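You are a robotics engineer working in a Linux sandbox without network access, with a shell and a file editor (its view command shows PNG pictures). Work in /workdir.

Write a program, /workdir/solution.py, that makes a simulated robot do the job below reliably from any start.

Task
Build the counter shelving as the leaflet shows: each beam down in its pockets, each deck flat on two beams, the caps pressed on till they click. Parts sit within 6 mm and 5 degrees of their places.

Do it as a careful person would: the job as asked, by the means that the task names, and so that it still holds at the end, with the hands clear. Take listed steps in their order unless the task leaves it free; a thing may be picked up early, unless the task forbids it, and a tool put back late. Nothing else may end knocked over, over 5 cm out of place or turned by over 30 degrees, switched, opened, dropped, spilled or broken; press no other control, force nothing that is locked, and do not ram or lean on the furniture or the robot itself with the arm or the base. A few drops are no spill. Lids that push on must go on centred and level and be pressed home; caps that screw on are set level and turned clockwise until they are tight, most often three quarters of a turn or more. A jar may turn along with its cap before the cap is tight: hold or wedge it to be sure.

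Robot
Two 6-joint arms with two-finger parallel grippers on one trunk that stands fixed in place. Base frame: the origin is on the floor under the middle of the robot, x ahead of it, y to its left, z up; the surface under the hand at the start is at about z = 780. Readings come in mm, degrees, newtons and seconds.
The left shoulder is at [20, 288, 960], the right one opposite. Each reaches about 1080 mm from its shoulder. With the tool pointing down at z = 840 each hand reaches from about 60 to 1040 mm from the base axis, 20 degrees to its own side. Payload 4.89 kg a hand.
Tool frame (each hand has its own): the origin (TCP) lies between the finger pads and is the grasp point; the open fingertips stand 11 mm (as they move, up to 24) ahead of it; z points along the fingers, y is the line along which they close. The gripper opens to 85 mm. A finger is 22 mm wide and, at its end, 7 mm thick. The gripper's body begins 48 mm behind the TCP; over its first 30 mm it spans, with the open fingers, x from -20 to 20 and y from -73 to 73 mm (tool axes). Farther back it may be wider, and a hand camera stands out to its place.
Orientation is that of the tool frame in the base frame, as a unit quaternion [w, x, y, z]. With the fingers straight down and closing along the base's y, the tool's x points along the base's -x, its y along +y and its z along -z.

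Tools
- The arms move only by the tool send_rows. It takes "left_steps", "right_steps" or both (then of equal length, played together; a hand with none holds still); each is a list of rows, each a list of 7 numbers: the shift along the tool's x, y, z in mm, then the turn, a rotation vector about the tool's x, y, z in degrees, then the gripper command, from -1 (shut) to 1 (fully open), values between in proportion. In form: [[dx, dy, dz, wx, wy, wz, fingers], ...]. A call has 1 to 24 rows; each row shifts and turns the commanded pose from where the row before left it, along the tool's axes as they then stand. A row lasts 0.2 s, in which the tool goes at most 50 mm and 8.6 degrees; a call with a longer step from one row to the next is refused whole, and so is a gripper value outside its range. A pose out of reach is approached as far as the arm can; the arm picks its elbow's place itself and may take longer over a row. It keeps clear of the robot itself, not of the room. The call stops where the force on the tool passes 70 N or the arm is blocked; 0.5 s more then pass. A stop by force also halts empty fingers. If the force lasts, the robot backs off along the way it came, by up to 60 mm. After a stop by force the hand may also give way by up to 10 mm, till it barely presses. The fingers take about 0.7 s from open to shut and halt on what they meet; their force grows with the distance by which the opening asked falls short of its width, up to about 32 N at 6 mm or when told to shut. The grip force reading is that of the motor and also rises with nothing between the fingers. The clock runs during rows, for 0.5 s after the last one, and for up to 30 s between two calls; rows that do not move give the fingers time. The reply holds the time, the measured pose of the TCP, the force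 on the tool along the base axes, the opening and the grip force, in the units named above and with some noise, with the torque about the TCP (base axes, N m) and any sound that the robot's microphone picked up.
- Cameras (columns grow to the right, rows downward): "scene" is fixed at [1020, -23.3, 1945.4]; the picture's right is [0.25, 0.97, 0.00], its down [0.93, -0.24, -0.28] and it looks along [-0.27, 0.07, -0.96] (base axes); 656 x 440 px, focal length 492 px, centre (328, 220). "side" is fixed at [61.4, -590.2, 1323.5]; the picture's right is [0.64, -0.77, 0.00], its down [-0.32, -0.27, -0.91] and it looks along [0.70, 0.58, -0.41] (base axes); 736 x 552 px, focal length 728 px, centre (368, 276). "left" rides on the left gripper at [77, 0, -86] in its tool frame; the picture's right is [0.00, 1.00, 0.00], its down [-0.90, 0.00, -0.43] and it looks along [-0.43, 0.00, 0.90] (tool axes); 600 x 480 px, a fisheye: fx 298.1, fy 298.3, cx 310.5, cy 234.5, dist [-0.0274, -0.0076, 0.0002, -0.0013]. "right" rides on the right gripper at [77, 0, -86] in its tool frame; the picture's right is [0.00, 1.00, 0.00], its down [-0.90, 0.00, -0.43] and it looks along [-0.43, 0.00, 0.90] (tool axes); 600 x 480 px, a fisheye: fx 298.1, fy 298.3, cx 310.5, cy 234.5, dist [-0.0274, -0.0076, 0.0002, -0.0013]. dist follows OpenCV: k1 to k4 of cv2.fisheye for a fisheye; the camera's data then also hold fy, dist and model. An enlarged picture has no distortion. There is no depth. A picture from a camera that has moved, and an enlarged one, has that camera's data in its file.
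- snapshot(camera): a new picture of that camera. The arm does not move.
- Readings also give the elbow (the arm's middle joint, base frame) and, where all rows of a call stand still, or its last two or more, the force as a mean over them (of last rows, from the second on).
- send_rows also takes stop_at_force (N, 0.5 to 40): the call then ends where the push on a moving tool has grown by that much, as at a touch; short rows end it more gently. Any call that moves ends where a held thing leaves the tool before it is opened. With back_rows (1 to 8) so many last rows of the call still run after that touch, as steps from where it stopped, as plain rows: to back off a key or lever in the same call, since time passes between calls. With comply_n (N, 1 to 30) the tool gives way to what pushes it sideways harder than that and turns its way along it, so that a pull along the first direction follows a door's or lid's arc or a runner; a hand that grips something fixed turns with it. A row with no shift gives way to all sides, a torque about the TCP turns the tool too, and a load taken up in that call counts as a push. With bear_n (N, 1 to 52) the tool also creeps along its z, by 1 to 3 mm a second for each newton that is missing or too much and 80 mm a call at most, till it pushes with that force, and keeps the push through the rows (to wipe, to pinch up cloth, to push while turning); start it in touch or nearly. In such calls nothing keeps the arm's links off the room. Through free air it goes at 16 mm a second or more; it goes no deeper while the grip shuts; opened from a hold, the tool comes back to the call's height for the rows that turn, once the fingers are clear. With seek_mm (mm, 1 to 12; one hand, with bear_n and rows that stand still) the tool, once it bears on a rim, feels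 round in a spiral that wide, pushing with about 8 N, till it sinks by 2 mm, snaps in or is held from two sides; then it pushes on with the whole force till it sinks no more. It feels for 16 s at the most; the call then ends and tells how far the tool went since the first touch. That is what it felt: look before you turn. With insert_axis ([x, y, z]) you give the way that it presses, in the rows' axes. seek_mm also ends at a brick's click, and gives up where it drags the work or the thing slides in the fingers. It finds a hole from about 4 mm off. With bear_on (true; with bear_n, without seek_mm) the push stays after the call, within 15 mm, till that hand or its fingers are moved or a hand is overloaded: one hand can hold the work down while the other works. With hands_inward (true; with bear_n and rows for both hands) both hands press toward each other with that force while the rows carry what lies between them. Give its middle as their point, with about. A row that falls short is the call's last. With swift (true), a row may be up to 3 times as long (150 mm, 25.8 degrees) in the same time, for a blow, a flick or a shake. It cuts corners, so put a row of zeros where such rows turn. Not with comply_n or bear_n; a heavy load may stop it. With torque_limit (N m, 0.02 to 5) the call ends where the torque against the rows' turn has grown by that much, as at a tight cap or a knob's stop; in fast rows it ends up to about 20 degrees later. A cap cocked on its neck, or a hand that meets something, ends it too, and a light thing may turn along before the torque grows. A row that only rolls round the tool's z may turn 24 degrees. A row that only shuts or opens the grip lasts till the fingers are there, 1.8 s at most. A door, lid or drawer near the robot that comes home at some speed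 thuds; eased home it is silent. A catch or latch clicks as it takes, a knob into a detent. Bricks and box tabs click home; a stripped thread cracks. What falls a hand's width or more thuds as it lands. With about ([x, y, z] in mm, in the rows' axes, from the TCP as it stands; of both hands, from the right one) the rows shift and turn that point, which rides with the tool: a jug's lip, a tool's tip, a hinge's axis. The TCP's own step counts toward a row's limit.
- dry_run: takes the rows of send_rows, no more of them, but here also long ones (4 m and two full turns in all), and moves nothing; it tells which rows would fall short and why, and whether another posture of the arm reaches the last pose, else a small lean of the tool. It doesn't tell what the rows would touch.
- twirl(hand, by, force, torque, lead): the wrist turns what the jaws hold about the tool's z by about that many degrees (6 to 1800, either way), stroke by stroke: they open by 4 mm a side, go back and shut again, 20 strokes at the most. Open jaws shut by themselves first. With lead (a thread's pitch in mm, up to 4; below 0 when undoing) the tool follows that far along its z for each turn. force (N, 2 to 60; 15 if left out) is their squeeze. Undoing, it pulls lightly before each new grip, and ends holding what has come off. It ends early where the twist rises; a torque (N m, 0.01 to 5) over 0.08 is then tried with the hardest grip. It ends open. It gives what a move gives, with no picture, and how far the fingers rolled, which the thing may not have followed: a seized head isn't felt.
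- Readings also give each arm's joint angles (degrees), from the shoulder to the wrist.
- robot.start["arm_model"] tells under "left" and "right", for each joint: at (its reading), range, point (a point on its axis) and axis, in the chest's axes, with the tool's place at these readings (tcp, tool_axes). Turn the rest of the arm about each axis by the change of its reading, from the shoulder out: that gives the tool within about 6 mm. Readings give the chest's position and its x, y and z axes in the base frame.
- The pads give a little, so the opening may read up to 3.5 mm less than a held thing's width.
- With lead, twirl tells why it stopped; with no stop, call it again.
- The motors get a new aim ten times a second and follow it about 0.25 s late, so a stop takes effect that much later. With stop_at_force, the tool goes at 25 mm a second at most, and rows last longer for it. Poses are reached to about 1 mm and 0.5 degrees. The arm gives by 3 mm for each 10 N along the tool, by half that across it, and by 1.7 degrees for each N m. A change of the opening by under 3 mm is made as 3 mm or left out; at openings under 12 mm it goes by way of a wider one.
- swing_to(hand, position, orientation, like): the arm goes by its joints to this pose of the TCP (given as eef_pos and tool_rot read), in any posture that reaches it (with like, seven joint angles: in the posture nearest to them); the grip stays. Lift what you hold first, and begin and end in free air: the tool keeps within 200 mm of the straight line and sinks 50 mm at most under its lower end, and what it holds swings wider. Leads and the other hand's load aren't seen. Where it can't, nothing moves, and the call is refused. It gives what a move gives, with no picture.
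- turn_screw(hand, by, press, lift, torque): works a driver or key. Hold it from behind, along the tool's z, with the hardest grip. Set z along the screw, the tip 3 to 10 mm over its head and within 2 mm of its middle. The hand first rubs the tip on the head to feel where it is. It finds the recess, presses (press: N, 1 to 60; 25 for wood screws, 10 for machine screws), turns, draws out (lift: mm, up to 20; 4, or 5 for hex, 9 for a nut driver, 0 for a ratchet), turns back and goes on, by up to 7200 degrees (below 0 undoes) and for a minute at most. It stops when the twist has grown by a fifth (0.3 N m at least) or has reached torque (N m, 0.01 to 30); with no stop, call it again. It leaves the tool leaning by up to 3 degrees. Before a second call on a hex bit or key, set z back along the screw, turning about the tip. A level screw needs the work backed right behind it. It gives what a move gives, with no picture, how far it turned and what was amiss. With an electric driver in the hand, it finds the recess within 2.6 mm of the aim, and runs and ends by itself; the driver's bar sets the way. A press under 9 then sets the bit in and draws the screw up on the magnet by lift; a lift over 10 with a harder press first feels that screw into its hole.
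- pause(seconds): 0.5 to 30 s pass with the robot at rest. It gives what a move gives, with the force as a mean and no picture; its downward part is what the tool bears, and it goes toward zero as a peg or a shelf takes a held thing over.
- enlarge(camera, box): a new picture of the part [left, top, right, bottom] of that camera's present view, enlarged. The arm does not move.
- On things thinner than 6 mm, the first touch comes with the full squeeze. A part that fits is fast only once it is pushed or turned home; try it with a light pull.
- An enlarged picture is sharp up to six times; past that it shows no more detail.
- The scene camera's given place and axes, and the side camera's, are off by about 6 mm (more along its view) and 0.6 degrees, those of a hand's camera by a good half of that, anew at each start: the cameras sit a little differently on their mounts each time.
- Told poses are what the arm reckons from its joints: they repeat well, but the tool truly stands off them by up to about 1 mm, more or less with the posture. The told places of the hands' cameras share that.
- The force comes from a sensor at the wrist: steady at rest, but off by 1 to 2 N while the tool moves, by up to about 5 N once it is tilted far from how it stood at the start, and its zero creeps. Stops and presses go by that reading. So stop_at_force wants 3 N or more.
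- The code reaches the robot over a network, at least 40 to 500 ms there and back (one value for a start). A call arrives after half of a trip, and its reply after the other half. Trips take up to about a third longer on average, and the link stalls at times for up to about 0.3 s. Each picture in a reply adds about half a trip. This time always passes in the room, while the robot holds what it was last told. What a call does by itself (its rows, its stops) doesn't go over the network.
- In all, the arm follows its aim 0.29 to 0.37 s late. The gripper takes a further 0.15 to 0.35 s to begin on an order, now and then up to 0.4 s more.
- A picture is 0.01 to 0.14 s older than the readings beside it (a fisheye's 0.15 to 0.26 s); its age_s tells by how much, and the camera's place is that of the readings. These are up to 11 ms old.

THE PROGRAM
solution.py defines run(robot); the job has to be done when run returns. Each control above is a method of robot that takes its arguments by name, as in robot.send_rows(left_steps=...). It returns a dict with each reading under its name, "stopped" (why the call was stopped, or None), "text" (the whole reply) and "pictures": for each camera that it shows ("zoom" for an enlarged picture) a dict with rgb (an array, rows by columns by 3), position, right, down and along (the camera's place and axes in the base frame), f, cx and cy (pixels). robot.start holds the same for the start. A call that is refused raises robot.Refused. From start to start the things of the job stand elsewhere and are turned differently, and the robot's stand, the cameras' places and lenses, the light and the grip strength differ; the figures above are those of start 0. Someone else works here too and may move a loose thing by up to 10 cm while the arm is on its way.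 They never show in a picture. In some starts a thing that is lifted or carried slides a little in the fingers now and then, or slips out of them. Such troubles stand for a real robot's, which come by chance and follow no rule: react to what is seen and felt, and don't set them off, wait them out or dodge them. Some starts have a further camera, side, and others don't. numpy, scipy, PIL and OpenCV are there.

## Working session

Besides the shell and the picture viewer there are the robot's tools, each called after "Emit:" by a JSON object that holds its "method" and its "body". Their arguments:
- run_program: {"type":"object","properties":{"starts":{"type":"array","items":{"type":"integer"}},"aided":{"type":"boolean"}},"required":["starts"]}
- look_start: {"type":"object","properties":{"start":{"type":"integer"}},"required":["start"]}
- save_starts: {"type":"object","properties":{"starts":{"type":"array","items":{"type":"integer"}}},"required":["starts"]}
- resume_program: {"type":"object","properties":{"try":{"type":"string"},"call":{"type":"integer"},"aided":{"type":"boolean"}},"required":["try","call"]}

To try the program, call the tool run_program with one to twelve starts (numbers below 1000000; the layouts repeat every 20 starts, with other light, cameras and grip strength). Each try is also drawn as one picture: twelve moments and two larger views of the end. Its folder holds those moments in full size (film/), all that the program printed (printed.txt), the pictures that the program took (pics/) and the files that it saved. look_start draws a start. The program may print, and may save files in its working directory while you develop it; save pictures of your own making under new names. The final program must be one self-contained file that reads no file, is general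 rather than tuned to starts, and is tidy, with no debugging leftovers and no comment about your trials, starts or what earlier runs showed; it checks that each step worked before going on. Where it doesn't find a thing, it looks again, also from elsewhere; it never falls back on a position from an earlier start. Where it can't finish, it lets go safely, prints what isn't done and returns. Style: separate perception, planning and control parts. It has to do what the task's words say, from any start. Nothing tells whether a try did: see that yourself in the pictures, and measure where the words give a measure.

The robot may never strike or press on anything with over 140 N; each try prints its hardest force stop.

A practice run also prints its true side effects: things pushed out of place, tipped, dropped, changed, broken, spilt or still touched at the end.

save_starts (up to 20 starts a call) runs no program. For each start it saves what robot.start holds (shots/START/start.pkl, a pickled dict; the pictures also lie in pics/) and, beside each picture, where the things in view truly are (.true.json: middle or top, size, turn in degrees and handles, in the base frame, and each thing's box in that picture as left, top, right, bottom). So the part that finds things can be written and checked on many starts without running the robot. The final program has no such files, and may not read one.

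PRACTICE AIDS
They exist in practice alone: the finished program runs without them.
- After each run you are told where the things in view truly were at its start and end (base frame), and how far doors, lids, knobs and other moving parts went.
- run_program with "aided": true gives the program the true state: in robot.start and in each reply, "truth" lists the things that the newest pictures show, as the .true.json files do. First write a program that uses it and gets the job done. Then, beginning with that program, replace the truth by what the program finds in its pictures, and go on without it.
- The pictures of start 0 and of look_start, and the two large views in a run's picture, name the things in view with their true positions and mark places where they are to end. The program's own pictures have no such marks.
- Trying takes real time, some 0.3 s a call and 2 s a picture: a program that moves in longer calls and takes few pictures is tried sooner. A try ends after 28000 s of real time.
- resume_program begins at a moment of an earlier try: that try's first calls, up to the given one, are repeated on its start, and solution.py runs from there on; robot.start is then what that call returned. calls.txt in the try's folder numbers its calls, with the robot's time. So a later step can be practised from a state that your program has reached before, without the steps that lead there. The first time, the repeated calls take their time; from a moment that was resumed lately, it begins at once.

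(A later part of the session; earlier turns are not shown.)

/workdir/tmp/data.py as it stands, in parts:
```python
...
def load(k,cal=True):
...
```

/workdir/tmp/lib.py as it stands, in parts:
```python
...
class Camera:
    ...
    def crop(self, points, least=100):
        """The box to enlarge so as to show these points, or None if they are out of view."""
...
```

```bash
cd /workdir; grep -n "" runs/056_start239/log.txt | sed -n 1,140p | cut -c1-260; ls runs/056_start239 | head -30; ls runs/056_start239/film
```

```text
1:c36 p16 t58 found post 4
2:c36 p16 t58 found beam 6
3:c36 p16 t58 found deck 3
4:c36 p16 t58 found cap 4
5:c36 p16 t58 CHECKPOINT built 0 real 137 cpu 33 MB 650
6:c42 p18 t100 inspect post [858.4 -264.0 911.9] [0.57 0.56 -0.03 -0.12 0.16] [[1.64 0.38] [1.86 0.39] [18.6 136.7] [73.9 0.78] [75.1 1.44]]
7:c42 p18 t100 MOVE Pick post [858.7 -265.2 912.9 -0.13 -0.11 96.4] right 3.66 [-16.6 0.00 16.4 0.00 132.0 0.00]
8:c46 p19 t112 glance 0.86 86.2 [-0.09 0.40 0.05] 0.38
9:c48 p19 t116 approach None [-0.15 -0.36 0.54 -0.26 -0.22 0.13] [3.00 -0.50 -0.90]
10:c49 p19 t118 shut 14.0 14 [2.90 -0.50 -0.60] 42.6
11:c50 p19 t122 lifted 14.0 [3.00 -0.30 -3.30]
12:c51 p20 t122 load 1 False 0.81 61.0 [1.83 0.34 -0.65 -0.28 0.82 -0.04]
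13:c51 p20 t122 INSERT rear left post 0.00
14:c53 p20 t129 watched True [-255.2 -0.80 135.9]
15:c55 p22 t129 shelving 0.75 80.6 [-0.40 0.58 0.28 -0.00 0.02 -0.06]
16:c55 p22 t129 shelving 0.55 120.3 [0.75 0.44 0.55 -0.02 -0.01 -0.01]
17:c55 p22 t129 load 2 True 0.92 208.0 [-1.15 0.30 0.42 0.09 -0.45 -0.01]
18:c55 p22 t129 align [-1.59 0.82 -0.95] 0.70 False
19:c60 p25 t133 shelving 0.69 113.1 [0.28 -0.31 0.20 -0.01 0.02 -0.04]
20:c60 p25 t133 shelving 0.53 101.6 [0.61 0.70 0.54 -0.01 -0.01 -0.00]
21:c60 p25 t133 load 3 True 0.89 212.0 [-0.12 -0.35 -0.22 0.06 0.10 0.01]
22:c60 p25 t133 align [0.44 -0.62 0.21] 0.61 False
23:c62 p25 t139 descend 6 True [0.13 0.34 0.00] [2.90 -0.50 -0.40] [0.14 0.22 0.24]
24:c66 p27 t143 shelving 0.75 95.0 [0.00 0.11 -0.20 -0.02 0.00 0.04]
25:c66 p27 t143 shelving 0.57 106.5 [0.64 0.61 0.86 -0.02 0.01 -0.09]
26:c66 p27 t143 SEATED rear left post 0.86 93.3 [0.09 0.05 -0.06 0.06 0.07 -0.07]
27:c66 p27 t143 CHECKPOINT built 1 real 229 cpu 39 MB 650
28:c66 p27 t143 stirred [855.1 -158.2]
29:c74 p30 t161 found beam []
30:c78 p32 t170 inspect post [855.0 -157.1 811.7] [0.78 0.76 0.75 0.40 -0.12] [[1.75 0.74] [1.79 1.39] [1.79 178.7] [75.8 1.19] [75.5 1.22]]
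31:c78 p32 t170 MOVE Pick post [855.6 -157.1 810.1 -93.9 -34.4 0.33] right 7.99 [0.00 -16.4 -21.7 -80.2 80.2 61.5]
32:c81 p33 t178 glance 0.87 121.3 [-0.46 0.55 -0.42] 0.01
33:c83 p33 t182 approach None [0.50 0.22 0.57 -0.20 0.03 0.20] [-0.40 -1.40 0.00]
34:c84 p33 t183 shut 20.0 20 [-1.10 -1.50 0.50] 42.9
35:c85 p33 t187 lifted 20.0 [-0.70 -1.60 -2.00]
36:c86 p34 t187 load 1 False 0.87 60.0 [-0.60 -0.80 1.19 0.05 0.19 -0.01]
37:c86 p34 t187 INSERT rear right post 0.27
38:c89 p34 t199 watched True [-50.0 276.3 80.2]
39:c91 p36 t199 shelving 0.65 150.3 [0.33 -0.12 1.34 0.04 -0.02 0.05]
40:c91 p36 t199   post 1 1 0.87 101.3 [-0.07 0.03 0.03]
41:c91 p36 t199 load 2 True 0.78 141.7 [0.28 -0.40 -0.80 0.16 -0.12 0.17]
42:c91 p36 t199 align [0.05 -0.29 0.70] 0.42 False
43:c96 p39 t203 shelving 0.57 48.1 [0.86 0.08 -0.11 0.01 0.02 0.08]
44:c96 p39 t203 shelving 0.60 138.9 [-0.59 -0.17 1.39 0.04 -0.00 -0.02]
45:c96 p39 t203   post 1 1 0.87 101.3 [-0.11 0.05 0.06]
46:c96 p39 t203 load 3 True 0.78 148.0 [-0.12 0.68 -0.18 -0.33 0.01 0.03]
47:c96 p39 t203 align [1.09 -0.40 0.22] 0.43 False
48:c98 p39 t209 descend 6 True [0.13 0.29 0.24] [0.30 -3.90 -0.50] [0.15 -0.04 0.61]
49:c101 p40 t213 shelving 0.61 138.5 [-0.62 -0.20 1.50 0.02 0.00 0.02]
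50:c101 p40 t213   post 1 1 0.87 101.0 [-0.14 0.05 0.08]
51:c101 p40 t213 SEATED rear right post 0.73 74.6 [0.23 0.33 0.04 0.14 0.03 0.12]
52:c101 p40 t213 CHECKPOINT built 2 real 327 cpu 46 MB 650
53:c107 p42 t230 inspect post [765.0 -249.9 815.3] [0.83 0.82 0.80 0.37 0.62] [[1.16 0.47] [1.18 0.76] [1.18 0.78] [75.6 0.83] [76.2 0.89]]
54:c107 p42 t230 MOVE Pick post [764.2 -249.5 814.5 -90.2 0.76 -0.63] right 23.1 [-0.00 -21.6 2.21 -90.7 -90.7 -52.4]
55:c111 p43 t242 glance 0.73 129.5 [0.33 -0.58 1.01] 0.08
56:c113 p43 t246 approach None [0.48 -0.32 -0.29 0.02 -0.01 -0.13] [-0.70 -0.60 0.70]
57:c114 p43 t248 shut 20.0 20 [-0.90 -0.70 0.60] 43.1
58:c115 p43 t251 lifted 20.0 [-0.60 -0.10 -1.00]
59:c116 p44 t251 load 1 False 0.84 99.0 [-0.24 0.12 -0.76 0.02 0.18 0.09]
60:c116 p44 t251 INSERT front left post 0.00
61:c120 p44 t268 watched True [-49.9 276.5 80.7]
62:c122 p46 t268 shelving 0.68 156.7 [-1.47 0.15 -0.07 -0.04 0.03 0.12]
63:c122 p46 t268 shelving 0.60 260.6 [0.78 -0.89 1.52 0.04 -0.03 -0.19]
64:c122 p46 t268   post 1 1 0.90 113.0 [-0.14 0.21 0.12]
65:c122 p46 t268   post 1 -1 0.81 183.6 [0.10 -0.03 0.00]
66:c122 p46 t268 load 2 True 0.81 167.3 [0.42 -1.11 0.10 -0.02 -0.21 0.21]
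67:c122 p46 t268 align [1.21 0.53 0.13] 0.24 False
68:c127 p49 t272 shelving 0.68 189.7 [0.58 -0.37 -0.39 -0.02 0.03 -0.13]
69:c127 p49 t272 shelving 0.62 277.9 [0.14 -0.74 1.97 0.04 -0.07 -0.08]
70:c127 p49 t272   post 1 1 0.90 130.6 [-0.16 0.25 0.16]
71:c127 p49 t272   post 1 -1 0.82 183.6 [0.13 -0.05 0.00]
72:c127 p49 t272 load 3 True 0.80 204.4 [-0.39 0.62 -0.45 -0.14 0.12 -0.07]
73:c127 p49 t272 align [-0.26 -0.61 0.18] 0.33 False
74:c129 p49 t278 descend 6 True [-0.14 -0.30 -0.33] [-0.70 -3.70 -0.40] [0.26 -0.09 0.53]
75:c133 p51 t281 shelving 0.71 203.7 [-0.18 -0.18 -0.28 0.01 0.02 0.14]
76:c133 p51 t281 shelving 0.63 287.2 [0.25 -0.54 2.25 0.04 -0.08 -0.24]
77:c133 p51 t281   post 1 1 0.91 155.1 [-0.11 0.12 0.18]
78:c133 p51 t281   post 1 -1 0.81 186.1 [0.18 -0.10 0.05]
79:c133 p51 t281 SEATED front left post 0.81 202.7 [-0.05 0.10 0.18 -0.04 -0.06 0.05]
80:c133 p51 t281 CHECKPOINT built 3 real 409 cpu 51 MB 650
81:c139 p53 t304 inspect post [812.3 -847.5 793.6] [0.10 -0.01 -0.03 -0.12 -0.12] [[1.65 0.79] [2.99 17.2] [12.8 155.6] [72.5 17.9] [77.8 13.0]]
82:c139 p53 t304   wider -0.12 [889.8 -852.4 788.7]
83:c145 p56 t318 found post []
84:c145 p56 t318 found beam []
85:c145 p56 t318 CHECKPOINT built 3 real 450 cpu 63 MB 650
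86:c145 p56 t318 one has gone
87:c179 p72 t377 found post []
88:c179 p72 t377 found beam []
89:c179 p72 t377 found post []
90:c179 p72 t377 found beam []
91:c179 p72 t377 peek [1019.7 64.2 796.0] 25
92:c188 p75 t424 found post [[[975.6 17.6 786.1] 0.51]]
93:c188 p75 t424 found beam []
94:c193 p77 t457 inspect post [975.6 17.6 786.1] [0.67 0.69 0.65 0.11 -0.12] [[1.25 0.31] [2.61 0.45] [2.67 0.47] [73.8 2.31] [87.2 5.40]]
95:c193 p77 t457 CHECKPOINT built 3 real 594 cpu 108 MB 650
96:c193 p77 t457 MOVE Drag post [975.0 20.0 785.1 5.51 -125.2 -123.2] right 0.00 [985.2 -189.0 785.1 0.00 -127.7 -125.8] True [997.4 -106.0 814.6]
97:c200 p78 t503 touch True [-0.15 -0.15 -2.67] [0.10 -0.40 0.90]
98:c201 p78 t504   drag 0 [-0.15 -0.15 -2.67] [-0.40 -0.50 6.70]
99:c202 p78 t506   drag 1 [0.65 -13.6 -2.77] [0.20 3.20 6.80]
100:c203 p78 t508   drag 2 [0.45 -28.7 -2.47] [0.20 3.20 7.80]
101:c204 p78 t510   drag 3 [0.95 -44.8 -3.97] [-0.10 1.50 5.30]
102:c205 p78 t512   drag 4 [0.35 -59.4 -4.07] [-0.10 2.70 6.90]
103:c206 p78 t514   drag 5 [0.95 -73.9 -3.97] [0.40 4.80 8.30]
104:c207 p78 t516   drag 6 [0.95 -89.4 -4.17] [1.60 2.50 8.20]
105:c208 p78 t518   drag 7 [1.15 -104.4 -4.17] [2.00 2.00 8.60]
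106:c209 p78 t519   drag 8 [0.95 -119.7 -4.17] [-0.20 1.40 8.80]
107:c210 p78 t521   drag 9 [0.45 -135.6 -8.87] [0.50 0.20 -0.40]
108:c211 p78 t523   drag 10 [0.25 -150.0 -11.3] [0.10 0.10 0.30]
109:c217 p80 t535 inspect post [981.6 -114.4 785.1] [0.23 0.23 0.38 0.15 0.08 -0.12] [[2.01 1.03] [7.41 6.00] [27.4 179.6] [84.5 178.5] [66.5 5.50] [80.7 12.4]]
110:c217 p80 t535   wider 0.33 [981.2 -84.7 785.6]
111:c223 p83 t554 found post [[[981.2 -84.7 785.6] 0.46]]
112:c223 p83 t554 found beam []
113:c223 p83 t554 CHECKPOINT built 3 real 816 cpu 218 MB 650
114:c224 p83 t576    reply [stops so far: 1, the hardest at 114 N stopped in row 18 (right hand): the force on the tool passed its limit at 114 N (the readings are from after the stop); the comman] [stops so far]
115:c225 p83 t577    reply [stops so far: 1, the hardest at 114 N] [stops so far]
116:c225 p83 t577 TROUBLE the right arm was stopped: stopped in row 18 (right hand): the force on the tool passed its limit at 114 N (the readings are from after the stop); the commanded pose is now the measured one
117:c225 p83 t577 CHECKPOINT built 3 real 845 cpu 226 MB 650
118:c226 p83 t585    reply [stops so far: 2, the hardest at 114 N stopped in row 3 (right hand): the force on the tool passed its limit at 84 N (the readings are from after the stop); the commande] [stops so far]
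119:c227 p83 t587    reply [stops so far: 2, the hardest at 114 N] [stops so far]
120:c227 p83 t587 TROUBLE the right arm was stopped: stopped in row 3 (right hand): the force on the tool passed its limit at 84 N (the readings are from after the stop); the commanded pose is now the measured one
121:c227 p83 t587 CHECKPOINT built 3 real 870 cpu 232 MB 650
122:c228 p83 t595    reply [stops so far: 3, the hardest at 114 N stopped in row 3 (right hand): the force on the tool passed its limit at 114 N (the readings are from after the stop); the command] [stops so far]
123:c229 p83 t596    reply [stops so far: 3, the hardest at 114 N] [stops so far]
124:c229 p83 t596 TROUBLE the right arm was stopped: stopped in row 3 (right hand): the force on the tool passed its limit at 114 N (the readings are from after the stop); the commanded pose is now the measured one
125:c229 p83 t596 CHECKPOINT built 3 real 895 cpu 239 MB 650
126:c230 p83 t605    reply [stops so far: 4, the hardest at 114 N stopped in row 4 (right hand): the force on the tool passed its limit at 85 N (the readings are from after the stop); the commande] [stops so far]
127:c231 p83 t606    reply [stops so far: 4, the hardest at 114 N] [stops so far]
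128:c231 p83 t606 TROUBLE the right arm was stopped: stopped in row 4 (right hand): the force on the tool passed its limit at 85 N (the readings are from after the stop); the commanded pose is now the measured one
129:c231 p83 t606 CHECKPOINT built 3 real 921 cpu 247 MB 650
130:c232 p83 t614    reply [stops so far: 5, the hardest at 114 N stopped in row 3 (right hand): the force on the tool passed its limit at 104 N (the readings are from after the stop); the command] [stops so far]
131:c233 p83 t616    reply [stops so far: 5, the hardest at 114 N] [stops so far]
132:c233 p83 t616 TROUBLE the right arm was stopped: stopped in row 3 (right hand): the force on the tool passed its limit at 104 N (the readings are from after the stop); the commanded pose is now the measured one
133:c233 p83 t616 CHECKPOINT built 3 real 947 cpu 254 MB 650
134:c234 p83 t624    reply [stops so far: 6, the hardest at 114 N stopped in row 3 (right hand): the force on the tool passed its limit at 112 N (the readings are from after the stop); the command] [stops so far]
135:c235 p83 t625    reply [stops so far: 6, the hardest at 114 N] [stops so far]
136:c235 p83 t625 TROUBLE the right arm was stopped: stopped in row 3 (right hand): the force on the tool passed its limit at 112 N (the readings are from after the stop); the commanded pose is now the measured one
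137:c235 p83 t625 CHECKPOINT built 3 real 971 cpu 260 MB 650
138:c236 p83 t633    reply [stops so far: 7, the hardest at 114 N stopped in row 4 (right hand): the force on the tool passed its limit at 109 N (the readings are from after the stop); the command] [stops so far]
139:c237 p83 t634    reply [stops so far: 7, the hardest at 114 N] [stops so far]
140:c237 p83 t634 TROUBLE the right arm was stopped: stopped in row 4 (right hand): the force on the tool passed its limit at 109 N (the readings are from after the stop); the commanded pose is now the measured one
calls.txt
film
film.png
log.txt
pics
printed.txt
solution.py
state_c101.pkl
state_c133.pkl
state_c145.pkl
state_c193.pkl
state_c223.pkl
state_c225.pkl
state_c227.pkl
state_c229.pkl
state_c231.pkl
state_c233.pkl
state_c235.pkl
state_c237.pkl
state_c239.pkl
state_c241.pkl
state_c243.pkl
state_c245.pkl
state_c247.pkl
state_c249.pkl
state_c251.pkl
state_c253.pkl
state_c255.pkl
state_c257.pkl
state_c259.pkl
00_0s.png
01_24s.png
02_90s.png
03_116s.png
04_149s.png
05_192s.png
06_278s.png
07_357s.png
08_449s.png
09_576s.png
10_816s.png
11_947s.png
```

Emit:
{"method": "save_starts", "body": {"starts": [239,236]}}

```text
shots/239: start.pkl, pics/000_scene.true.json, pics/000_right.true.json, pics/000_left.true.json, pics/000_side.true.json
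shots/236: start.pkl, pics/000_scene.true.json, pics/000_right.true.json, pics/000_left.true.json, pics/000_side.true.json
```

View /workdir/runs/056_start239/film/09_576s.png

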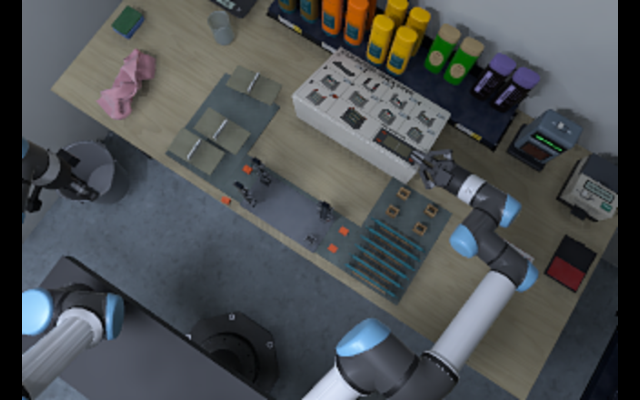

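```bash
cd /workdir; sed -n 215,232p runs/056_start239/calls.txt | cut -c1-400; cat shots/239/pics/000_scene.true.json | python3 -c "
import json,sys
d=json.load(sys.stdin)
for t in (d if isinstance(d,list) else d.get('things',d)): print(str(t)[:260])
"; sed -n 1,140p src/c_shapes.py
```

```text
215 532.3 s enlarge
216 535.0 s send_rows
217 535.1 s enlarge
218 544.1 s send_rows
219 544.2 s enlarge
220 548.6 s send_rows
221 548.7 s enlarge
222 554.3 s send_rows
223 554.4 s enlarge
224 576.1 s send_rows
225 577.4 s send_rows
226 585.4 s send_rows
227 586.7 s send_rows
228 595.0 s send_rows
229 596.3 s send_rows
230 604.6 s send_rows
231 605.9 s send_rows
232 614.3 s send_rows
{'name': 'shelving post', 'centre': [856.0, -157.0, 811.0], 'size': [44.0, 14.0, 250.0], 'yaw': -156.0, 'tilt': 100, 'foot_top_z': [775.0, 847.0], 'box': [348, 198, 432, 224]}
{'name': 'shelving post', 'centre': [765.0, -250.0, 816.0], 'size': [44.0, 14.0, 250.0], 'yaw': 179.0, 'tilt': 90, 'foot_top_z': [809.0, 823.0], 'box': [364, 229, 443, 284]}
{'name': 'shelving post', 'centre': [859.0, -264.0, 913.0], 'size': [44.0, 14.0, 250.0], 'yaw': 96.0, 'tilt': 0, 'foot_top_z': [788.0, 1038.0], 'box': [419, 211, 450, 237]}
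{'name': 'shelving beam', 'centre': [780.0, -280.0, 799.0], 'size': [197.0, 8.0, 22.0], 'yaw': -90.0, 'tilt': 0, 'foot_top_z': [788.0, 810.0], 'box': [385, 239, 445, 278]}
{'name': 'shelving beam', 'centre': [747.0, -280.0, 799.0], 'size': [197.0, 8.0, 22.0], 'yaw': -90.0, 'tilt': 0, 'foot_top_z': [788.0, 810.0], 'box': [378, 249, 439, 288]}
{'name': 'shelving beam', 'centre': [715.0, -280.0, 799.0], 'size': [197.0, 8.0, 22.0], 'yaw': -90.0, 'tilt': 0, 'foot_top_z': [788.0, 810.0], 'box': [372, 259, 433, 298]}
{'name': 'shelving beam', 'centre': [682.0, -280.0, 799.0], 'size': [197.0, 8.0, 22.0], 'yaw': -90.0, 'tilt': 0, 'foot_top_z': [788.0, 810.0], 'box': [366, 268, 427, 308]}
{'name': 'shelving beam', 'centre': [649.0, -280.0, 799.0], 'size': [197.0, 8.0, 22.0], 'yaw': -90.0, 'tilt': 0, 'foot_top_z': [788.0, 810.0], 'box': [359, 278, 421, 318]}
{'name': 'shelving beam', 'centre': [615.0, -280.0, 799.0], 'size': [197.0, 8.0, 22.0], 'yaw': -90.0, 'tilt': 0, 'foot_top_z': [788.0, 810.0], 'box': [353, 289, 394, 316]}
{'name': 'shelving deck', 'centre': [657.0, 407.0, 806.0], 'size': [168.0, 88.0, 37.0], 'yaw': 92.0, 'tilt': 0, 'foot_top_z': [788.0, 825.0], 'box': [160, 140, 224, 193]}
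{'name': 'shelving deck', 'centre': [759.0, 376.0, 806.0], 'size': [168.0, 88.0, 37.0], 'yaw': -90.0, 'tilt': 0, 'foot_top_z': [788.0, 825.0], 'box': [189, 118, 252, 171]}
{'name': 'shelving deck', 'centre': [949.0, 380.0, 805.0], 'size': [168.0, 88.0, 37.0], 'yaw': 98.0, 'tilt': 9, 'foot_top_z': [778.0, 831.0], 'box': [224, 71, 283, 117]}
{'name': 'post cap', 'centre': [578.0, 234.0, 790.0], 'size': [26.0, 20.0, 18.0], 'yaw': 105.0, 'tilt': 90, 'foot_top_z': [780.0, 800.0], 'box': [219, 216, 230, 225]}
{'name': 'post cap', 'centre': [697.0, 232.0, 797.0], 'size': [26.0, 20.0, 18.0], 'yaw': -90.0, 'tilt': 0, 'foot_top_z': [788.0, 806.0], 'box': [243, 181, 254, 193]}
{'name': 'post cap', 'centre': [634.0, -132.0, 797.0], 'size': [26.0, 20.0, 18.0], 'yaw': -90.0, 'tilt': 0, 'foot_top_z': [788.0, 806.0], 'box': [337, 268, 348, 279]}
{'name': 'post cap', 'centre': [699.0, -132.0, 797.0], 'size': [26.0, 20.0, 18.0], 'yaw': -90.0, 'tilt': 0, 'foot_top_z': [788.0, 806.0], 'box': [349, 249, 360, 260]}


# ---------------------------------------------------------------- shapes (mm)

CORNER_SIGNS = np.array(list(itertools.product((-1, 1), repeat=3)), float)
FACE_CORNERS = [(0, 1, 3, 2), (4, 6, 7, 5), (0, 4, 5, 1), (2, 3, 7, 6), (0, 2, 6, 4), (1, 5, 7, 3)]

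# What sets a surface off from its surroundings, as weights on log red, green and blue.
ANY = np.zeros(3)
LIGHT = np.ones(3) / 3
DARK = -LIGHT
TEAL = np.array([-1.0, 0.5, 0.5])
ORANGE = np.array([1.0, -0.5, -0.5]) * 0.6


def block(x, y, z):
    return np.array(list(itertools.product(sorted(x), sorted(y), sorted(z))), float)


def box(half_x, half_y, z):
    return block((-half_x, half_x), (-half_y, half_y), z)


def padded(points, margin):
    return (np.reshape(points, (-1, 1, 3)) + margin * CORNER_SIGNS).reshape(-1, 3)


def tapered(half_low, half_high, z):
    corners = box(1, 1, z)
    corners[0::2, :2] *= half_low
    corners[1::2, :2] *= half_high
    return corners


def planes_of(corners):
    """Outward planes (normal, offset) of a six-sided piece."""
    faces = corners[FACE_CORNERS]
    normals = np.cross(faces[:, 2] - faces[:, 0], faces[:, 3] - faces[:, 1])
    normals /= np.linalg.norm(normals, axis=1, keepdims=True)
    middles = faces.mean(1)
    normals *= np.sign(((middles - corners.mean(0)) * normals).sum(1))[:, None]
    return np.column_stack([normals, (normals * middles).sum(1)])


def fill(corners, radius):
    """Spheres (x, y, z, r) that stand in for a box."""
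    low, high = corners.min(0), corners.max(0)
    radius = min(radius, (high - low).min() / 2)
    rows = [np.linspace(a + radius, b - radius, 1 + math.ceil((b - a - 2 * radius) / max(1.2 * radius, 4.5) - 0.01))
            for a, b in zip(low, high)]
    return np.array([[*p, radius] for p in itertools.product(*rows)])


class Shape:
    """A rigid thing: solid pieces, and points on the edges that show in pictures.

    An edge point has a place, a tangent, the normals of its two faces, the way out of the
    surface and the surface's contrast. Outline points show only where one face is turned away."""

    def __init__(self, kind, solids, spacing=6.0, symmetries=None):
        self.kind, self.solids, self.spacing = kind, np.array(solids), spacing
        self.planes = np.array([planes_of(c) for c in solids])
        self.symmetries = [pose(rotation=R) for R in symmetries or (np.eye(3), rot(Z, 180))]
        self.edges = np.zeros((0, 20))
        self.spheres, self.coloured = np.zeros((0, 4)), slice(None)

    def line(self, a, b, face, other, out, contrast, outline, detail=0.0):
        a, b = np.asarray(a, float), np.asarray(b, float)
        count = max(1, round(np.linalg.norm(b - a) / self.spacing))
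        rows = [[*(a + (b - a) * (i + 0.5) / count), *unit(b - a), *face, *other, *unit(out), *contrast, outline, detail]
                for i in range(count)]
        self.edges = np.vstack([self.edges, rows])

    def outline(self, corners, contrast, shortest=3.5, without=(), creases=False):
        normals = planes_of(corners)[:, :3]
        for i, j in itertools.combinations(range(6), 2):
            ends = corners[sorted(set(FACE_CORNERS[i]) & set(FACE_CORNERS[j]))]
            if len(ends) == 2 and np.linalg.norm(ends[1] - ends[0]) >= shortest and not {i, j} & set(without):
                self.line(*ends, normals[i], normals[j], normals[i] + normals[j], contrast, True)
                if creases:
                    self.line(*ends, normals[i], normals[j], normals[i] + normals[j], ANY, False)

    def patch(self, points, normal, contrast, detail=0.0, closed=True, hole=False):
        """The border of a flat patch; detail is its least size, for views too coarse to show it."""
        points = np.asarray(points, float)
        for a, b in list(zip(points, np.roll(points, -1, 0)))[:None if closed else -1]:
            out = np.cross(b - a, normal)
            out *= math.copysign(1, out @ (a - points.mean(0))) * (-1 if hole else 1)
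            self.line(a, b, normal, normal, out, contrast, False, detail)


POST_LENGTH, POCKET_FLOOR, POCKET_HEIGHT, LEVEL_PITCH = 250.0, 62.0, 18.0, 75.0
SOCKET_X, SOCKET_Y, SOCKET_DEPTH, PLATE_THICKNESS, MAT_THICKNESS = 40.0, 110.0, 34.0, 8.0, 8.0
BEAM_HEIGHT, DECK_CLEAT, CAP_HEIGHT, CAP_ROOF = 22.0, 7.0, 18.0, 5.5


def post_shape():
    """Origin in the middle, z toward the top end, x toward the pockets."""
    pockets = [block((10 * s, 22 * s), (-6, 6), (-67 + LEVEL_PITCH * k, -45 + LEVEL_PITCH * k))
               for k in range(3) for s in (-1, 1)]
    shape = Shape("post", [box(10, 7, (-125, 125))] + pockets, 7.0)
    shape.outline(box(10, 7, (-122.5, 122.5)), DARK, without=(4, 5))
    shape.outline(tapered((9, 6), (10, 7), (-125, -122.5)), DARK)
    shape.outline(tapered((10, 7), (9, 6), (122.5, 125)), DARK)
    for pocket in pockets:
        shape.outline(pocket, ANY)
    for side, k in itertools.product((-1, 1), range(10)):
        z, y = -73.0 + 19 * k, 7.0 * side
        head = [(3.5 * math.sin(a), y, z - 3.5 * math.cos(a)) for a in np.radians([45, 135, 225, 315])]
        shape.patch(np.array(head) * [1.29, 1, 1.29] - [0, 0, 0.29 * z], side * Y, LIGHT, 5.0, closed=False)
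        shape.line((-1.5, y, z - 7.6), (1.5, y, z - 7.6), side * Y, side * Y, -Z, LIGHT, False, 3.0)
    shape.spheres = np.vstack([fill(shape.solids[0], 7)] + [fill(p, 6) for p in pockets])
    shape.coloured = np.abs(shape.spheres[:, 0]) < 10
    return shape


def glossy_post_shape(post):
    """A post's edges as they show from low over the bench, where its top mirrors the light."""
    shape = Shape("post", post.solids, 3.5)
    for piece in (box(9.8, 6.8, (-124.8, 124.8)), *post.solids[1:]):
        shape.outline(piece, ANY, creases=True)
    return shape


def bar_shape():
    """A post's long edges alone."""
    shape = Shape("post", [box(10, 7, (-125, 125))], 12.0)
    shape.outline(box(10, 7, (-108, 108)), DARK, without=(4, 5))
    return shape


def beam_shape():
    """Origin in the middle, x along the beam, z up. The end tabs taper to an edge that is flush with the underside."""
    tabs = [block((85.5 * s, 98.5 * s), (-1.5, 1.5), (-11, 8)) for s in (-1, 1)]
    shape = Shape("beam", [box(85.5, 4, (-11, 11))] + tabs, 5.0)
    shape.outline(box(85.4, 3.85, (-10.85, 10.85)), TEAL, without=(0, 1), creases=True)
    for s in (-1, 1):
        shape.outline(block((86 * s, 98.4 * s), (-1.4, 1.4), (-10.7, 8)), TEAL, 2.0, without=((1 - s) // 2,))
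        for side in (-Y, Y):
            shape.patch([(x * s, 1.5 * side[1], -8.4) for x in (86, 98)], side, ANY, 2.5, closed=False)
```

```bash
cd /workdir; sed -n 140,358p src/c_shapes.py
```

```text
            shape.patch([(x * s, 1.5 * side[1], -8.4) for x in (86, 98)], side, ANY, 2.5, closed=False)
    shape.spheres = np.vstack([fill(shape.solids[0], 4)] + [fill(t, 1.5) for t in tabs])
    return shape


def deck_shape():
    """Origin in the middle of the plate's underside, x along the deck, z up."""
    plate, handle, cleats = box(84, 44, (0, 4)), box(2.5, 38, (4, 30)), box(70, 35, (-DECK_CLEAT, 0))
    shape = Shape("deck", [plate, handle, cleats], 7.0)
    shape.patch(plate[[1, 3, 7, 5]], Z, ANY)
    for s in (-1, 1):
        shape.line((2.4 * s, -32, 30), (2.4 * s, 32, 30), Z, Z, s * X, LIGHT, False)
        shape.line((2.5 * s, -38, 4), (2.5 * s, 38, 4), s * X, s * X, -Z, ANY, False)
    shape.spheres = np.vstack([fill(box(84, 44, (-2, 6)), 4), fill(handle, 2.5)])
    shape.coloured = shape.spheres[:, 2] > 26
    return shape


def cap_shape():
    """Origin in the middle, x along the long side, z toward the closed top."""
    shape = Shape("cap", [box(13, 10, (-9, 9))], 3.5)
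    shape.outline(box(12.9, 9.9, (-9, 8.8)), ORANGE)
    for (out, along), side, up in itertools.product(((13 * X, 8 * Y), (10 * Y, 11 * X)), (-1, 1), (-Z, Z)):
        seam = side * out + (CAP_HEIGHT / 2 - CAP_ROOF) * Z + 0.25 * up
        shape.line(seam - along, seam + along, side * unit(out), side * unit(out), -up, LIGHT, False, 0.7)
    shape.spheres = fill(shape.solids[0], 5)
    return shape


def base_shape():
    """Origin in the middle of the plate's top, y along the shelving."""
    plate = box(67.3, 139.2, (-PLATE_THICKNESS, 0))
    sockets = [box(10.9, 13.9, (0, SOCKET_DEPTH)) + (SOCKET_X * i, SOCKET_Y * j, 0) for i in (-1, 1) for j in (-1, 1)]
    shape = Shape("base", [plate] + sockets, 5.0)
    for socket in sockets:
        middle = socket[1::2].mean(0)
        shape.patch(socket[[1, 3, 7, 5]], Z, LIGHT)
        shape.patch(box(9.3, 12.3, (0, 0))[[1, 3, 7, 5]] + middle, Z, LIGHT, 2.0, hole=True)
        shape.outline(socket, DARK, without=(5,))
    shape.spacing = 15.0
    shape.patch(plate[[1, 3, 7, 5]], Z, ANY)
    return shape


def tray_shape():
    """The U-shaped mat with its beam rails and post holders. Origin on its top, under the base."""
    front, bay, back, inner, outer = -62.0, 85.0, 278.0, 217.7, 440.0
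    mats = [block((front, back), (s * inner, s * outer), (-MAT_THICKNESS, 0)) for s in (-1, 1)]
    mats.append(block((front, bay), (-inner, inner), (-MAT_THICKNESS, 0)))
    rails = [box(2, 60, (0, 8)) + (-42.5 + 33.06 * k + s * 7.3, -329.5, 0) for k in range(6) for s in (-1, 1)]
    holders = [box(13.5, 16.3, (0, 30)) + (x, y, 0) for x in (175, 242.5) for y in (-274.3, -374.2)]
    shape = Shape("tray", mats + rails + holders, 23.0, [np.eye(3)])
    rim = [(front, -outer), (back, -outer), (back, -inner), (bay, -inner), (bay, inner), (back, inner), (back, outer), (front, outer)]
    for a, b in zip(rim, rim[1:] + rim[:1]):
        out = unit(np.cross((*np.subtract(b, a), 0), Z))
        for z, face in ((0, Z), (-MAT_THICKNESS, -Z)):
            shape.line((*a, z), (*b, z), face, out, out, 0.8 * TEAL + 0.3 * DARK, True)
    shape.spacing = 7.0
    for holder in holders:
        shape.outline(holder, ORANGE)
    return shape


STAND_HALF_WIDTH, STAND_PANEL, STAND_FOLD = 210.0, 299.0, rot(Y, -60.4)


def stand_shape():
    """The leaflet's stand. Origin in the middle of its fold, x along its foot plate."""
    panel = block((0, STAND_PANEL), (-STAND_HALF_WIDTH, STAND_HALF_WIDTH), (-3, 0)) @ STAND_FOLD.T + 2.5 * Z
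    plate = block((0, 192), (-STAND_HALF_WIDTH, STAND_HALF_WIDTH), (-1, 3))
    gusset = np.array([(x, y, z) for pair in (((0, 0), (120, 208)), ((183, 0), (123, 208))) for y in (-1.5, 1.5) for x, z in pair])
    shape = Shape("stand", [panel, plate, gusset + 126 * Y, gusset - 126 * Y], 14.0, [np.eye(3)])
    shape.outline(panel, LIGHT)
    shape.outline(plate, LIGHT)
    return shape


POST, BAR, BEAM, DECK, CAP = post_shape(), bar_shape(), beam_shape(), deck_shape(), cap_shape()
BASE, TRAY, STAND, GLOSSY_POST = base_shape(), tray_shape(), stand_shape(), glossy_post_shape(POST)
LENGTHS = {POST: Z, BEAM: X}
MATS, FITTINGS = Shape("mats", TRAY.solids[:3]), Shape("fittings", TRAY.solids[3:])

MAX_OPENING = 85.0
CAMERA_MOUNT = pose((77, 0, -86), np.column_stack([Y, (-0.9027, 0, -0.4303), (-0.4303, 0, 0.9027)]))


def fingertip(opening):
    """How far the fingertips stand ahead of the TCP."""
    return 24.5 - 57.0 + math.sqrt(57.0 ** 2 - (opening / 2 - 5.2) ** 2) + 0.5 * opening / MAX_OPENING


def hand_blocks(opening):
    """The gripper's pieces, each with the radius of the spheres that fill it."""
    half, tip = opening / 2, fingertip(opening)
    elbow, elbow_z = 61 + 12 * math.sin(opening / MAX_OPENING * math.pi / 2), -61 - 0.3 * opening
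    pieces = [(box(20, 42, (-100, -47)), 14), (block((-55, -30), (-17, 17), (-119, -81)), 12),
              (block((64, 97), (-15, 15), (-115, -82)), 14), (block((37, 68), (-6, 6), (-124, -102)), 6)]
    for s in (-1, 1):
        middle = (half + 29 + elbow) / 2
        pieces += [(block((-11, 11), (s * half, s * (half + 6.6)), (tip - 37.5, tip)), 3.3),
                   (block((-7.5, 7.5), (s * (half + 5), s * (half + 12.5)), (tip - 40, tip - 6)), 3.8),
                   (block((-19, 19), (s * (half + 1), s * (half + 30)), (tip - 54, tip - 38)), 8),
                   (block((-15, 15), (s * (middle - 18), s * (middle + 4)), (elbow_z + 6, tip - 50)), 9),
                   (block((-15, 15), (s * 40, s * elbow), (elbow_z - 12, elbow_z + 12)), 10)]
    return pieces


@functools.lru_cache(None)
def hand_spheres(opening):
    body = [[0, 0, z, 39.0] for z in np.linspace(-125, -262, 8)] + [[0, 0, -108, 30.0]]
    return np.vstack([fill(c, r) for c, r in hand_blocks(opening)] + [body])


@functools.lru_cache(None)
def hand_shape(opening):
    """The gripper as something that hides things in pictures."""
    links = [block((-20, 20), (s * 6, s * (opening / 2 + 10)), (-50, fingertip(opening) - 38)) for s in (-1, 1)]
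    return Shape("hand", [c for c, _ in hand_blocks(opening)] + links + [box(39, 39, (-300, -100))])


def finger_shape():
    """The edges of the wide open pads that the hand's own camera sees."""
    shape = Shape("fingers", [box(1, 1, (-60, -58))], 1.5)
    half, tip, back = 42.6, 11.1, -26.35
    for s in (-1, 1):
        rubber, inner, outer = s * half, s * (half + 1.31), s * (half + 6.43)
        for a, b, face, out, contrast in (
                ((11, inner, back + 2), (11, inner, back + 29), X, -s * Y, LIGHT),
                ((11, outer, back + 2), (11, outer, back + 20), X, s * Y, LIGHT),
                ((7, inner + 0.5 * s, back), (7, inner + 3.5 * s, back), -Z, -X, LIGHT),
                ((7.5, inner, back), (10.7, inner, back), -Z, -s * Y, LIGHT),
                ((-11.1, rubber, back + 3), (-11.1, rubber, back + 28), -s * Y, -X, DARK),
                ((-6, rubber, tip), (6, rubber, tip), -s * Y, Z, DARK)):
            shape.line(a, b, face, face, out, contrast, False)
    return shape


class Thing:
    """A shape at a pose in the base frame."""

    def __init__(self, shape, T, score=1.0, support=0.0):
        self.shape, self.T, self.score, self.support, self.merit = shape, T, score, support, score

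    @property
    def at(self):
        return self.T[:3, 3]

    def planes(self):
        normals = self.shape.planes[..., :3] @ self.T[:3, :3].T
        return np.concatenate([normals, self.shape.planes[..., 3:] + (normals @ self.at)[..., None]], -1)

    def corners(self):
        return apply(self.T, self.shape.solids.reshape(-1, 3))

    def spheres(self):
        return moved(self.T, self.shape.spheres)


def joined(things):
    """Several things as a rigid one, in the frame of the first."""
    offsets = [inv(things[0].T) @ thing.T for thing in things]
    shape = Shape("shelving", np.concatenate([apply(T, thing.shape.solids) for T, thing in zip(offsets, things)]))
    for T, thing in zip(offsets, things):
        edges = thing.shape.edges.copy()
        edges[:, :15] = (edges[:, :15].reshape(-1, 3) @ T[:3, :3].T).reshape(-1, 15)
        edges[:, :3] += T[:3, 3]
        shape.edges = np.vstack([shape.edges, edges])
    return Thing(shape, things[0].T)


def moved(T, spheres):
    return np.column_stack([apply(T, spheres[:, :3]), spheres[:, 3]])


class Solids:
    """Things merged for distance and line-of-sight questions."""

    def __init__(self, things, clutter=None):
        self.clutter = clutter
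        self.planes = np.concatenate([t.planes() for t in things]) if things else np.zeros((0, 6, 4))

    @staticmethod
    def distances(planes, points):
        d = (points @ planes[..., :3].reshape(-1, 3).T - planes[..., 3].ravel()).reshape(len(points), -1, 6)
        outside = np.maximum(d, 0)
        return np.sqrt(np.einsum("ijk,ijk->ij", outside, outside)) + np.minimum(d.max(2), 0)

    def near(self, points, reach):
        middle = (points.min(0) + points.max(0)) / 2
        reach += np.linalg.norm(points - middle, axis=1).max()
        return self.planes[self.distances(self.planes, middle[None])[0] < reach] if len(self.planes) else self.planes

    def clearance(self, spheres, enough=30.0):
        """Least distance between the spheres and the solids, counted up to enough."""
        enough = min(enough, self.clutter.clearance(spheres)) if self.clutter else enough
        planes = self.near(spheres[:, :3], spheres[:, 3].max() + max(enough, 0))
        if not len(planes):
            return enough
        return min(enough, float((self.distances(planes, spheres[:, :3]).min(1) - spheres[:, 3]).min()))

    def gaps(self, spheres, enough=30.0):
        """Distance of each sphere from the things alone, counted up to enough."""
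        planes = self.near(spheres[:, :3], enough + 15)
        return self.distances(planes, spheres[:, :3]).min(1) - spheres[:, 3] if len(planes) else np.full(len(spheres), enough)

    def entry(self, eye, rays, skin=0.0):
        """At what multiple of each ray it first enters a solid that is shrunk by skin; infinite if never."""
        if not len(self.planes) or not len(rays):
            return np.full(len(rays), np.inf)
        normals = self.planes[..., :3].reshape(-1, 3)
        rate = rays @ normals.T
        rate[np.abs(rate) < 1e-9] = 1e-9
        t = (self.planes[..., 3].ravel() - skin - normals @ eye) / rate
        enter = np.where(rate < 0, t, 0).reshape(len(rays), -1, 6).max(2)
        leave = np.where(rate > 0, t, np.inf).reshape(len(rays), -1, 6).min(2)
        return np.where((enter > 0) & (enter < leave), enter, np.inf).min(1)

    def hide(self, eye, points):
        return self.entry(eye, points - eye, 0.4) < 1
```

```bash
cd /workdir/tmp; export OMP_NUM_THREADS=1; python3 u11.py; cat replay.py; cat ../runs/056_start239/printed.txt | head -60 | cut -c1-400
```

```text
stand [928.87  52.49 973.45  -3.66  85.47   3.75] tray [656.67  48.78 787.38  -0.     0.    -0.03] [array([ 981.17,  -84.68,  785.6 ,    2.7 , -126.42, -125.79])]
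77 right [34.0, 85.2] [ 948.7  -226.4   927.2  -104.32   65.34   29.76] [ 0.1   0.85 -0.51] [  -9.81   61.86   43.2   100.31   30.68 -128.39]
78 right [0.0, 85.2] [ 997.3  -107.1   826.7    15.08  154.97   80.29] [ 0.15  0.8  -0.58] [ -0.97  80.35  22.65 116.58  36.42  17.02]
79 right [0.0, 85.2] [ 946.9  -234.5   857.3   -92.69   59.33   35.68] [ 0.11  0.95 -0.3 ] [ -11.88   68.73   44.72   96.67   18.08 -138.84]
80 right [0.0, 85.2] [ 946.4  -213.4   898.9  -104.46   65.06   29.91] [ 0.1   0.86 -0.51] [  -8.97   63.23   45.06  104.51   30.59 -127.3 ]
81 right [0.0, 85.2] [ 954.4  -314.3   933.8  -104.39   65.01   29.74] [ 0.1   0.86 -0.51] [ -15.46   63.87   35.82   85.49   31.53 -139.6 ]
82 right [0.0, 85.2] [ 948.3  -231.7  1012.3   -44.21  151.7    37.47] [ 0.16  0.5  -0.85] [ -4.57  55.58  33.86  97.44  59.04 -34.85]
83 right [0.0, 85.2] [ 916.9  -116.1  1037.   -167.88   46.19  -21.25] [ 0.25  0.01 -0.97] [  11.64   56.59   25.75   96.83   92.2  -137.87]
view 33.39405630957928 [  -8.97   68.69   43.99  107.36   22.82 -127.8 ] [ 953.77 -199.56  860.42  -97.47   61.75   33.21] 17.367368566378474 17.367368566378474 30.0
view 41.799012344833685 [ -13.45   67.55   41.32   93.26   23.64 -138.99] [ 953.76 -268.03  874.97  -97.47   61.75   33.21] 30.0 30.0 30.0
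view 43.408062684579335 [ -14.38   70.29   39.32   86.47   19.36 -145.78] [ 953.76 -275.12  858.52  -93.13   59.46   35.4 ] 18.60709263103495 18.60709263103495 30.0
exit start (0.0, 0.0) door True
[array([  11.64,   56.59,   25.75,   96.83,   92.2 , -137.87]), array([  -8.97,   59.37,   29.66,   83.69,   22.82, -127.8 ]), array([  -8.97,   68.69,   43.99,  107.36,   22.82, -127.8 ])]
[  11.64   56.59   25.75   96.83   92.2  -137.87] [ 916.9 -116.1 1037. ] 43.2 60 1015.0
[  10.61   56.73   25.94   96.17   88.73 -137.37] [ 916.83 -117.67 1031.07] 37.3 60 1009.0
[   9.58   56.87   26.14   95.52   85.26 -136.87] [ 916.73 -119.2  1026.07] 32.5 60 1004.0
[   8.55   57.01   26.34   94.86   81.79 -136.36] [ 916.65 -120.74 1022.  ] 28.8 60 1001.0
[   7.52   57.15   26.53   94.2    78.32 -135.86] [ 916.66 -122.34 1018.86] 26.1 60 998.0
[   6.49   57.29   26.73   93.55   74.86 -135.35] [ 916.79 -124.03 1016.66] 24.3 60 995.0
[   5.46   57.43   26.92   92.89   71.39 -134.85] [ 917.09 -125.87 1015.39] 23.3 60 994.0
[   4.43   57.56   27.12   92.23   67.92 -134.35] [ 917.61 -127.91 1015.03] 23.1 60 993.0
[   3.4    57.7    27.31   91.58   64.45 -133.84] [ 918.38 -130.22 1015.57] 23.5 60 994.0
[   2.37   57.84   27.51   90.92   60.98 -133.34] [ 919.44 -132.84 1016.99] 24.5 60 995.0
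[   1.34   57.98   27.7    90.26   57.51 -132.83] [ 920.8  -135.83 1019.26] 26.4 60 998.0
[   0.31   58.12   27.9    89.6    54.04 -132.33] [ 922.51 -139.27 1022.36] 28.6 60 1001.0
[  -0.72   58.26   28.09   88.95   50.57 -131.83] [ 924.56 -143.19 1026.25] 31.6 60 1005.0
[  -1.75   58.4    28.29   88.29   47.1  -131.32] [ 926.98 -147.68 1030.88] 35.5 60 1010.0
[  -2.78   58.53   28.48   87.63   43.63 -130.82] [ 929.77 -152.78 1036.23] 40.3 60 1016.0
[  -3.81   58.67   28.68   86.98   40.17 -130.32] [ 932.93 -158.56 1042.24] 46.2 60 1023.0
[  -4.85   58.81   28.88   86.32   36.7  -129.81] [ 936.44 -165.08 1048.86] 53.0 60 1030.0
[  -5.88   58.95   29.07   85.66   33.23 -129.31] [ 940.31 -172.38 1056.05] 60 60 1038.0
[  -6.91   59.09   29.27   85.01   29.76 -128.8 ] [ 944.5  -180.53 1063.74] 60 60 1046.0
[  -7.94   59.23   29.46   84.35   26.29 -128.3 ] [ 949.   -189.58 1071.88] 60 60 1052.0
[  -8.97   59.37   29.66   83.69   22.82 -127.8 ] [ 953.77 -199.56 1080.42] 60 60 1052.0
[  -8.97   59.37   29.66   83.69   22.82 -127.8 ] [ 953.77 -199.56 1080.42] 60 60 1052.0
[  -8.97   60.53   31.45   86.65   22.82 -127.8 ] [ 957.87 -200.21 1052.7 ] 60 60 1024.0
[  -8.97   61.7    33.24   89.61   22.82 -127.8 ] [ 960.79 -200.67 1024.93] 44.0 60 997.0
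[  -8.97   62.86   35.03   92.57   22.82 -127.8 ] [ 962.53 -200.94  997.16] 27.7 60 969.0
[  -8.97   64.03   36.82   95.53   22.82 -127.8 ] [ 963.09 -201.03  969.46] 19.9 60 941.0
[  -8.97   65.2    38.62   98.48   22.82 -127.8 ] [ 962.49 -200.94  941.88] 20.2 60 914.0
[  -8.97   66.36   40.41  101.44   22.82 -127.8 ] [ 960.72 -200.66  914.48] 19.4 60 886.0
[  -8.97   67.53   42.2   104.4    22.82 -127.8 ] [ 957.81 -200.2   887.3 ] 18.4 60 859.0
[  -8.97   68.69   43.99  107.36   22.82 -127.8 ] [ 953.77 -199.56  860.42] 17.4 45.7 832.0
from plan0 import *
import lib
def state(run,call):
    cs=sorted(int(f.split('_c')[-1][:-4]) for f in glob.glob(f'/workdir/runs/{run}/state_c*.pkl'))
    c=max(x for x in cs if x<=call)
    f=f'/workdir/runs/{run}/state_c{c}.pkl'
    sc=restore(None,f)
    d='/workdir/shots/'+run.split('start')[1]+'/pics/000_'; d=d if os.path.exists(d+'left.json') else f'/workdir/runs/{run}/pics/000_'
    if not os.path.exists(d+'left.json'): d=sorted(glob.glob('/workdir/runs/*_'+run.split('_')[1]+'/pics/000_left.json'))[-1][:-9]
    cams={n:Camera(pic(d+n+'.png')) for n in('right','left')}
    for n,(c,t) in pickle.load(open(f,'rb'))['cams'].items():
        if n in cams: cams[n].correction,cams[n].table_tone=c,t
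    return sc,cams
def views_of(run,cams,ns):
    fs=sorted(glob.glob(f'/workdir/runs/{run}/pics/*_zoom.png'),key=lambda f:int(os.path.basename(f).split('_')[0]))
    out=[]
    for n in ns:
        name,opening,Ts,ws,*more=pickle.load(open(f'/workdir/runs/{run}/v{n:03d}.pkl','rb'))
        v=View(pic(fs[n-1]),cams[name],[Thing(hand_shape(max(round(w),0)),T) for T,w in zip(Ts,ws)],opening); v.more=more[0] if more else None
        out.append(v)
    return out
def scene_at(run,call,view):
    sc=state(run,call)[0]; d=view.more
    th=[t and Thing(SHAPES[t[0]],t[1]) for t in d['things']]
    s=Scene(*th[:3]); s.loose=th[3:]; s.clutter=sc.clutter
    s.built={Slot(SHAPES[k],i,j,l):Thing(SHAPES[k],T) for (k,i,j,l),T in d['built']}
    return s,[Thing(SHAPES[k],T) for k,T in d['held']]
Not done: front right post, rear beam of level 1, front beam of level 1, deck of level 1, rear beam of level 2, front beam of level 2, deck of level 2, rear beam of level 3, front beam of level 3, deck of level 3, rear left cap, rear right cap, front left cap, front right cap
```

```bash
cd /workdir; python3 -c "
from PIL import Image
ims=[Image.open(f'runs/056_start239/film/{n}.png').convert('RGB').crop((330,80,560,290)).resize((690,630),Image.LANCZOS) for n in ('09_576s','10_816s')]
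o=Image.new('RGB',(1380,630)); [o.paste(i,(690*k,0)) for k,i in enumerate(ims)]; o.save('tmp/o.png')
"; ls runs/056_start239/pics | tail -20
```

```text
220_zoom.json
220_zoom.png
223_zoom.json
223_zoom.png
227_zoom.json
227_zoom.png
229_zoom.json
229_zoom.png
234_zoom.json
234_zoom.png
253_zoom.json
253_zoom.png
255_zoom.json
255_zoom.png
258_zoom.json
258_zoom.png
260_zoom.json
260_zoom.png
262_zoom.json
262_zoom.png
```

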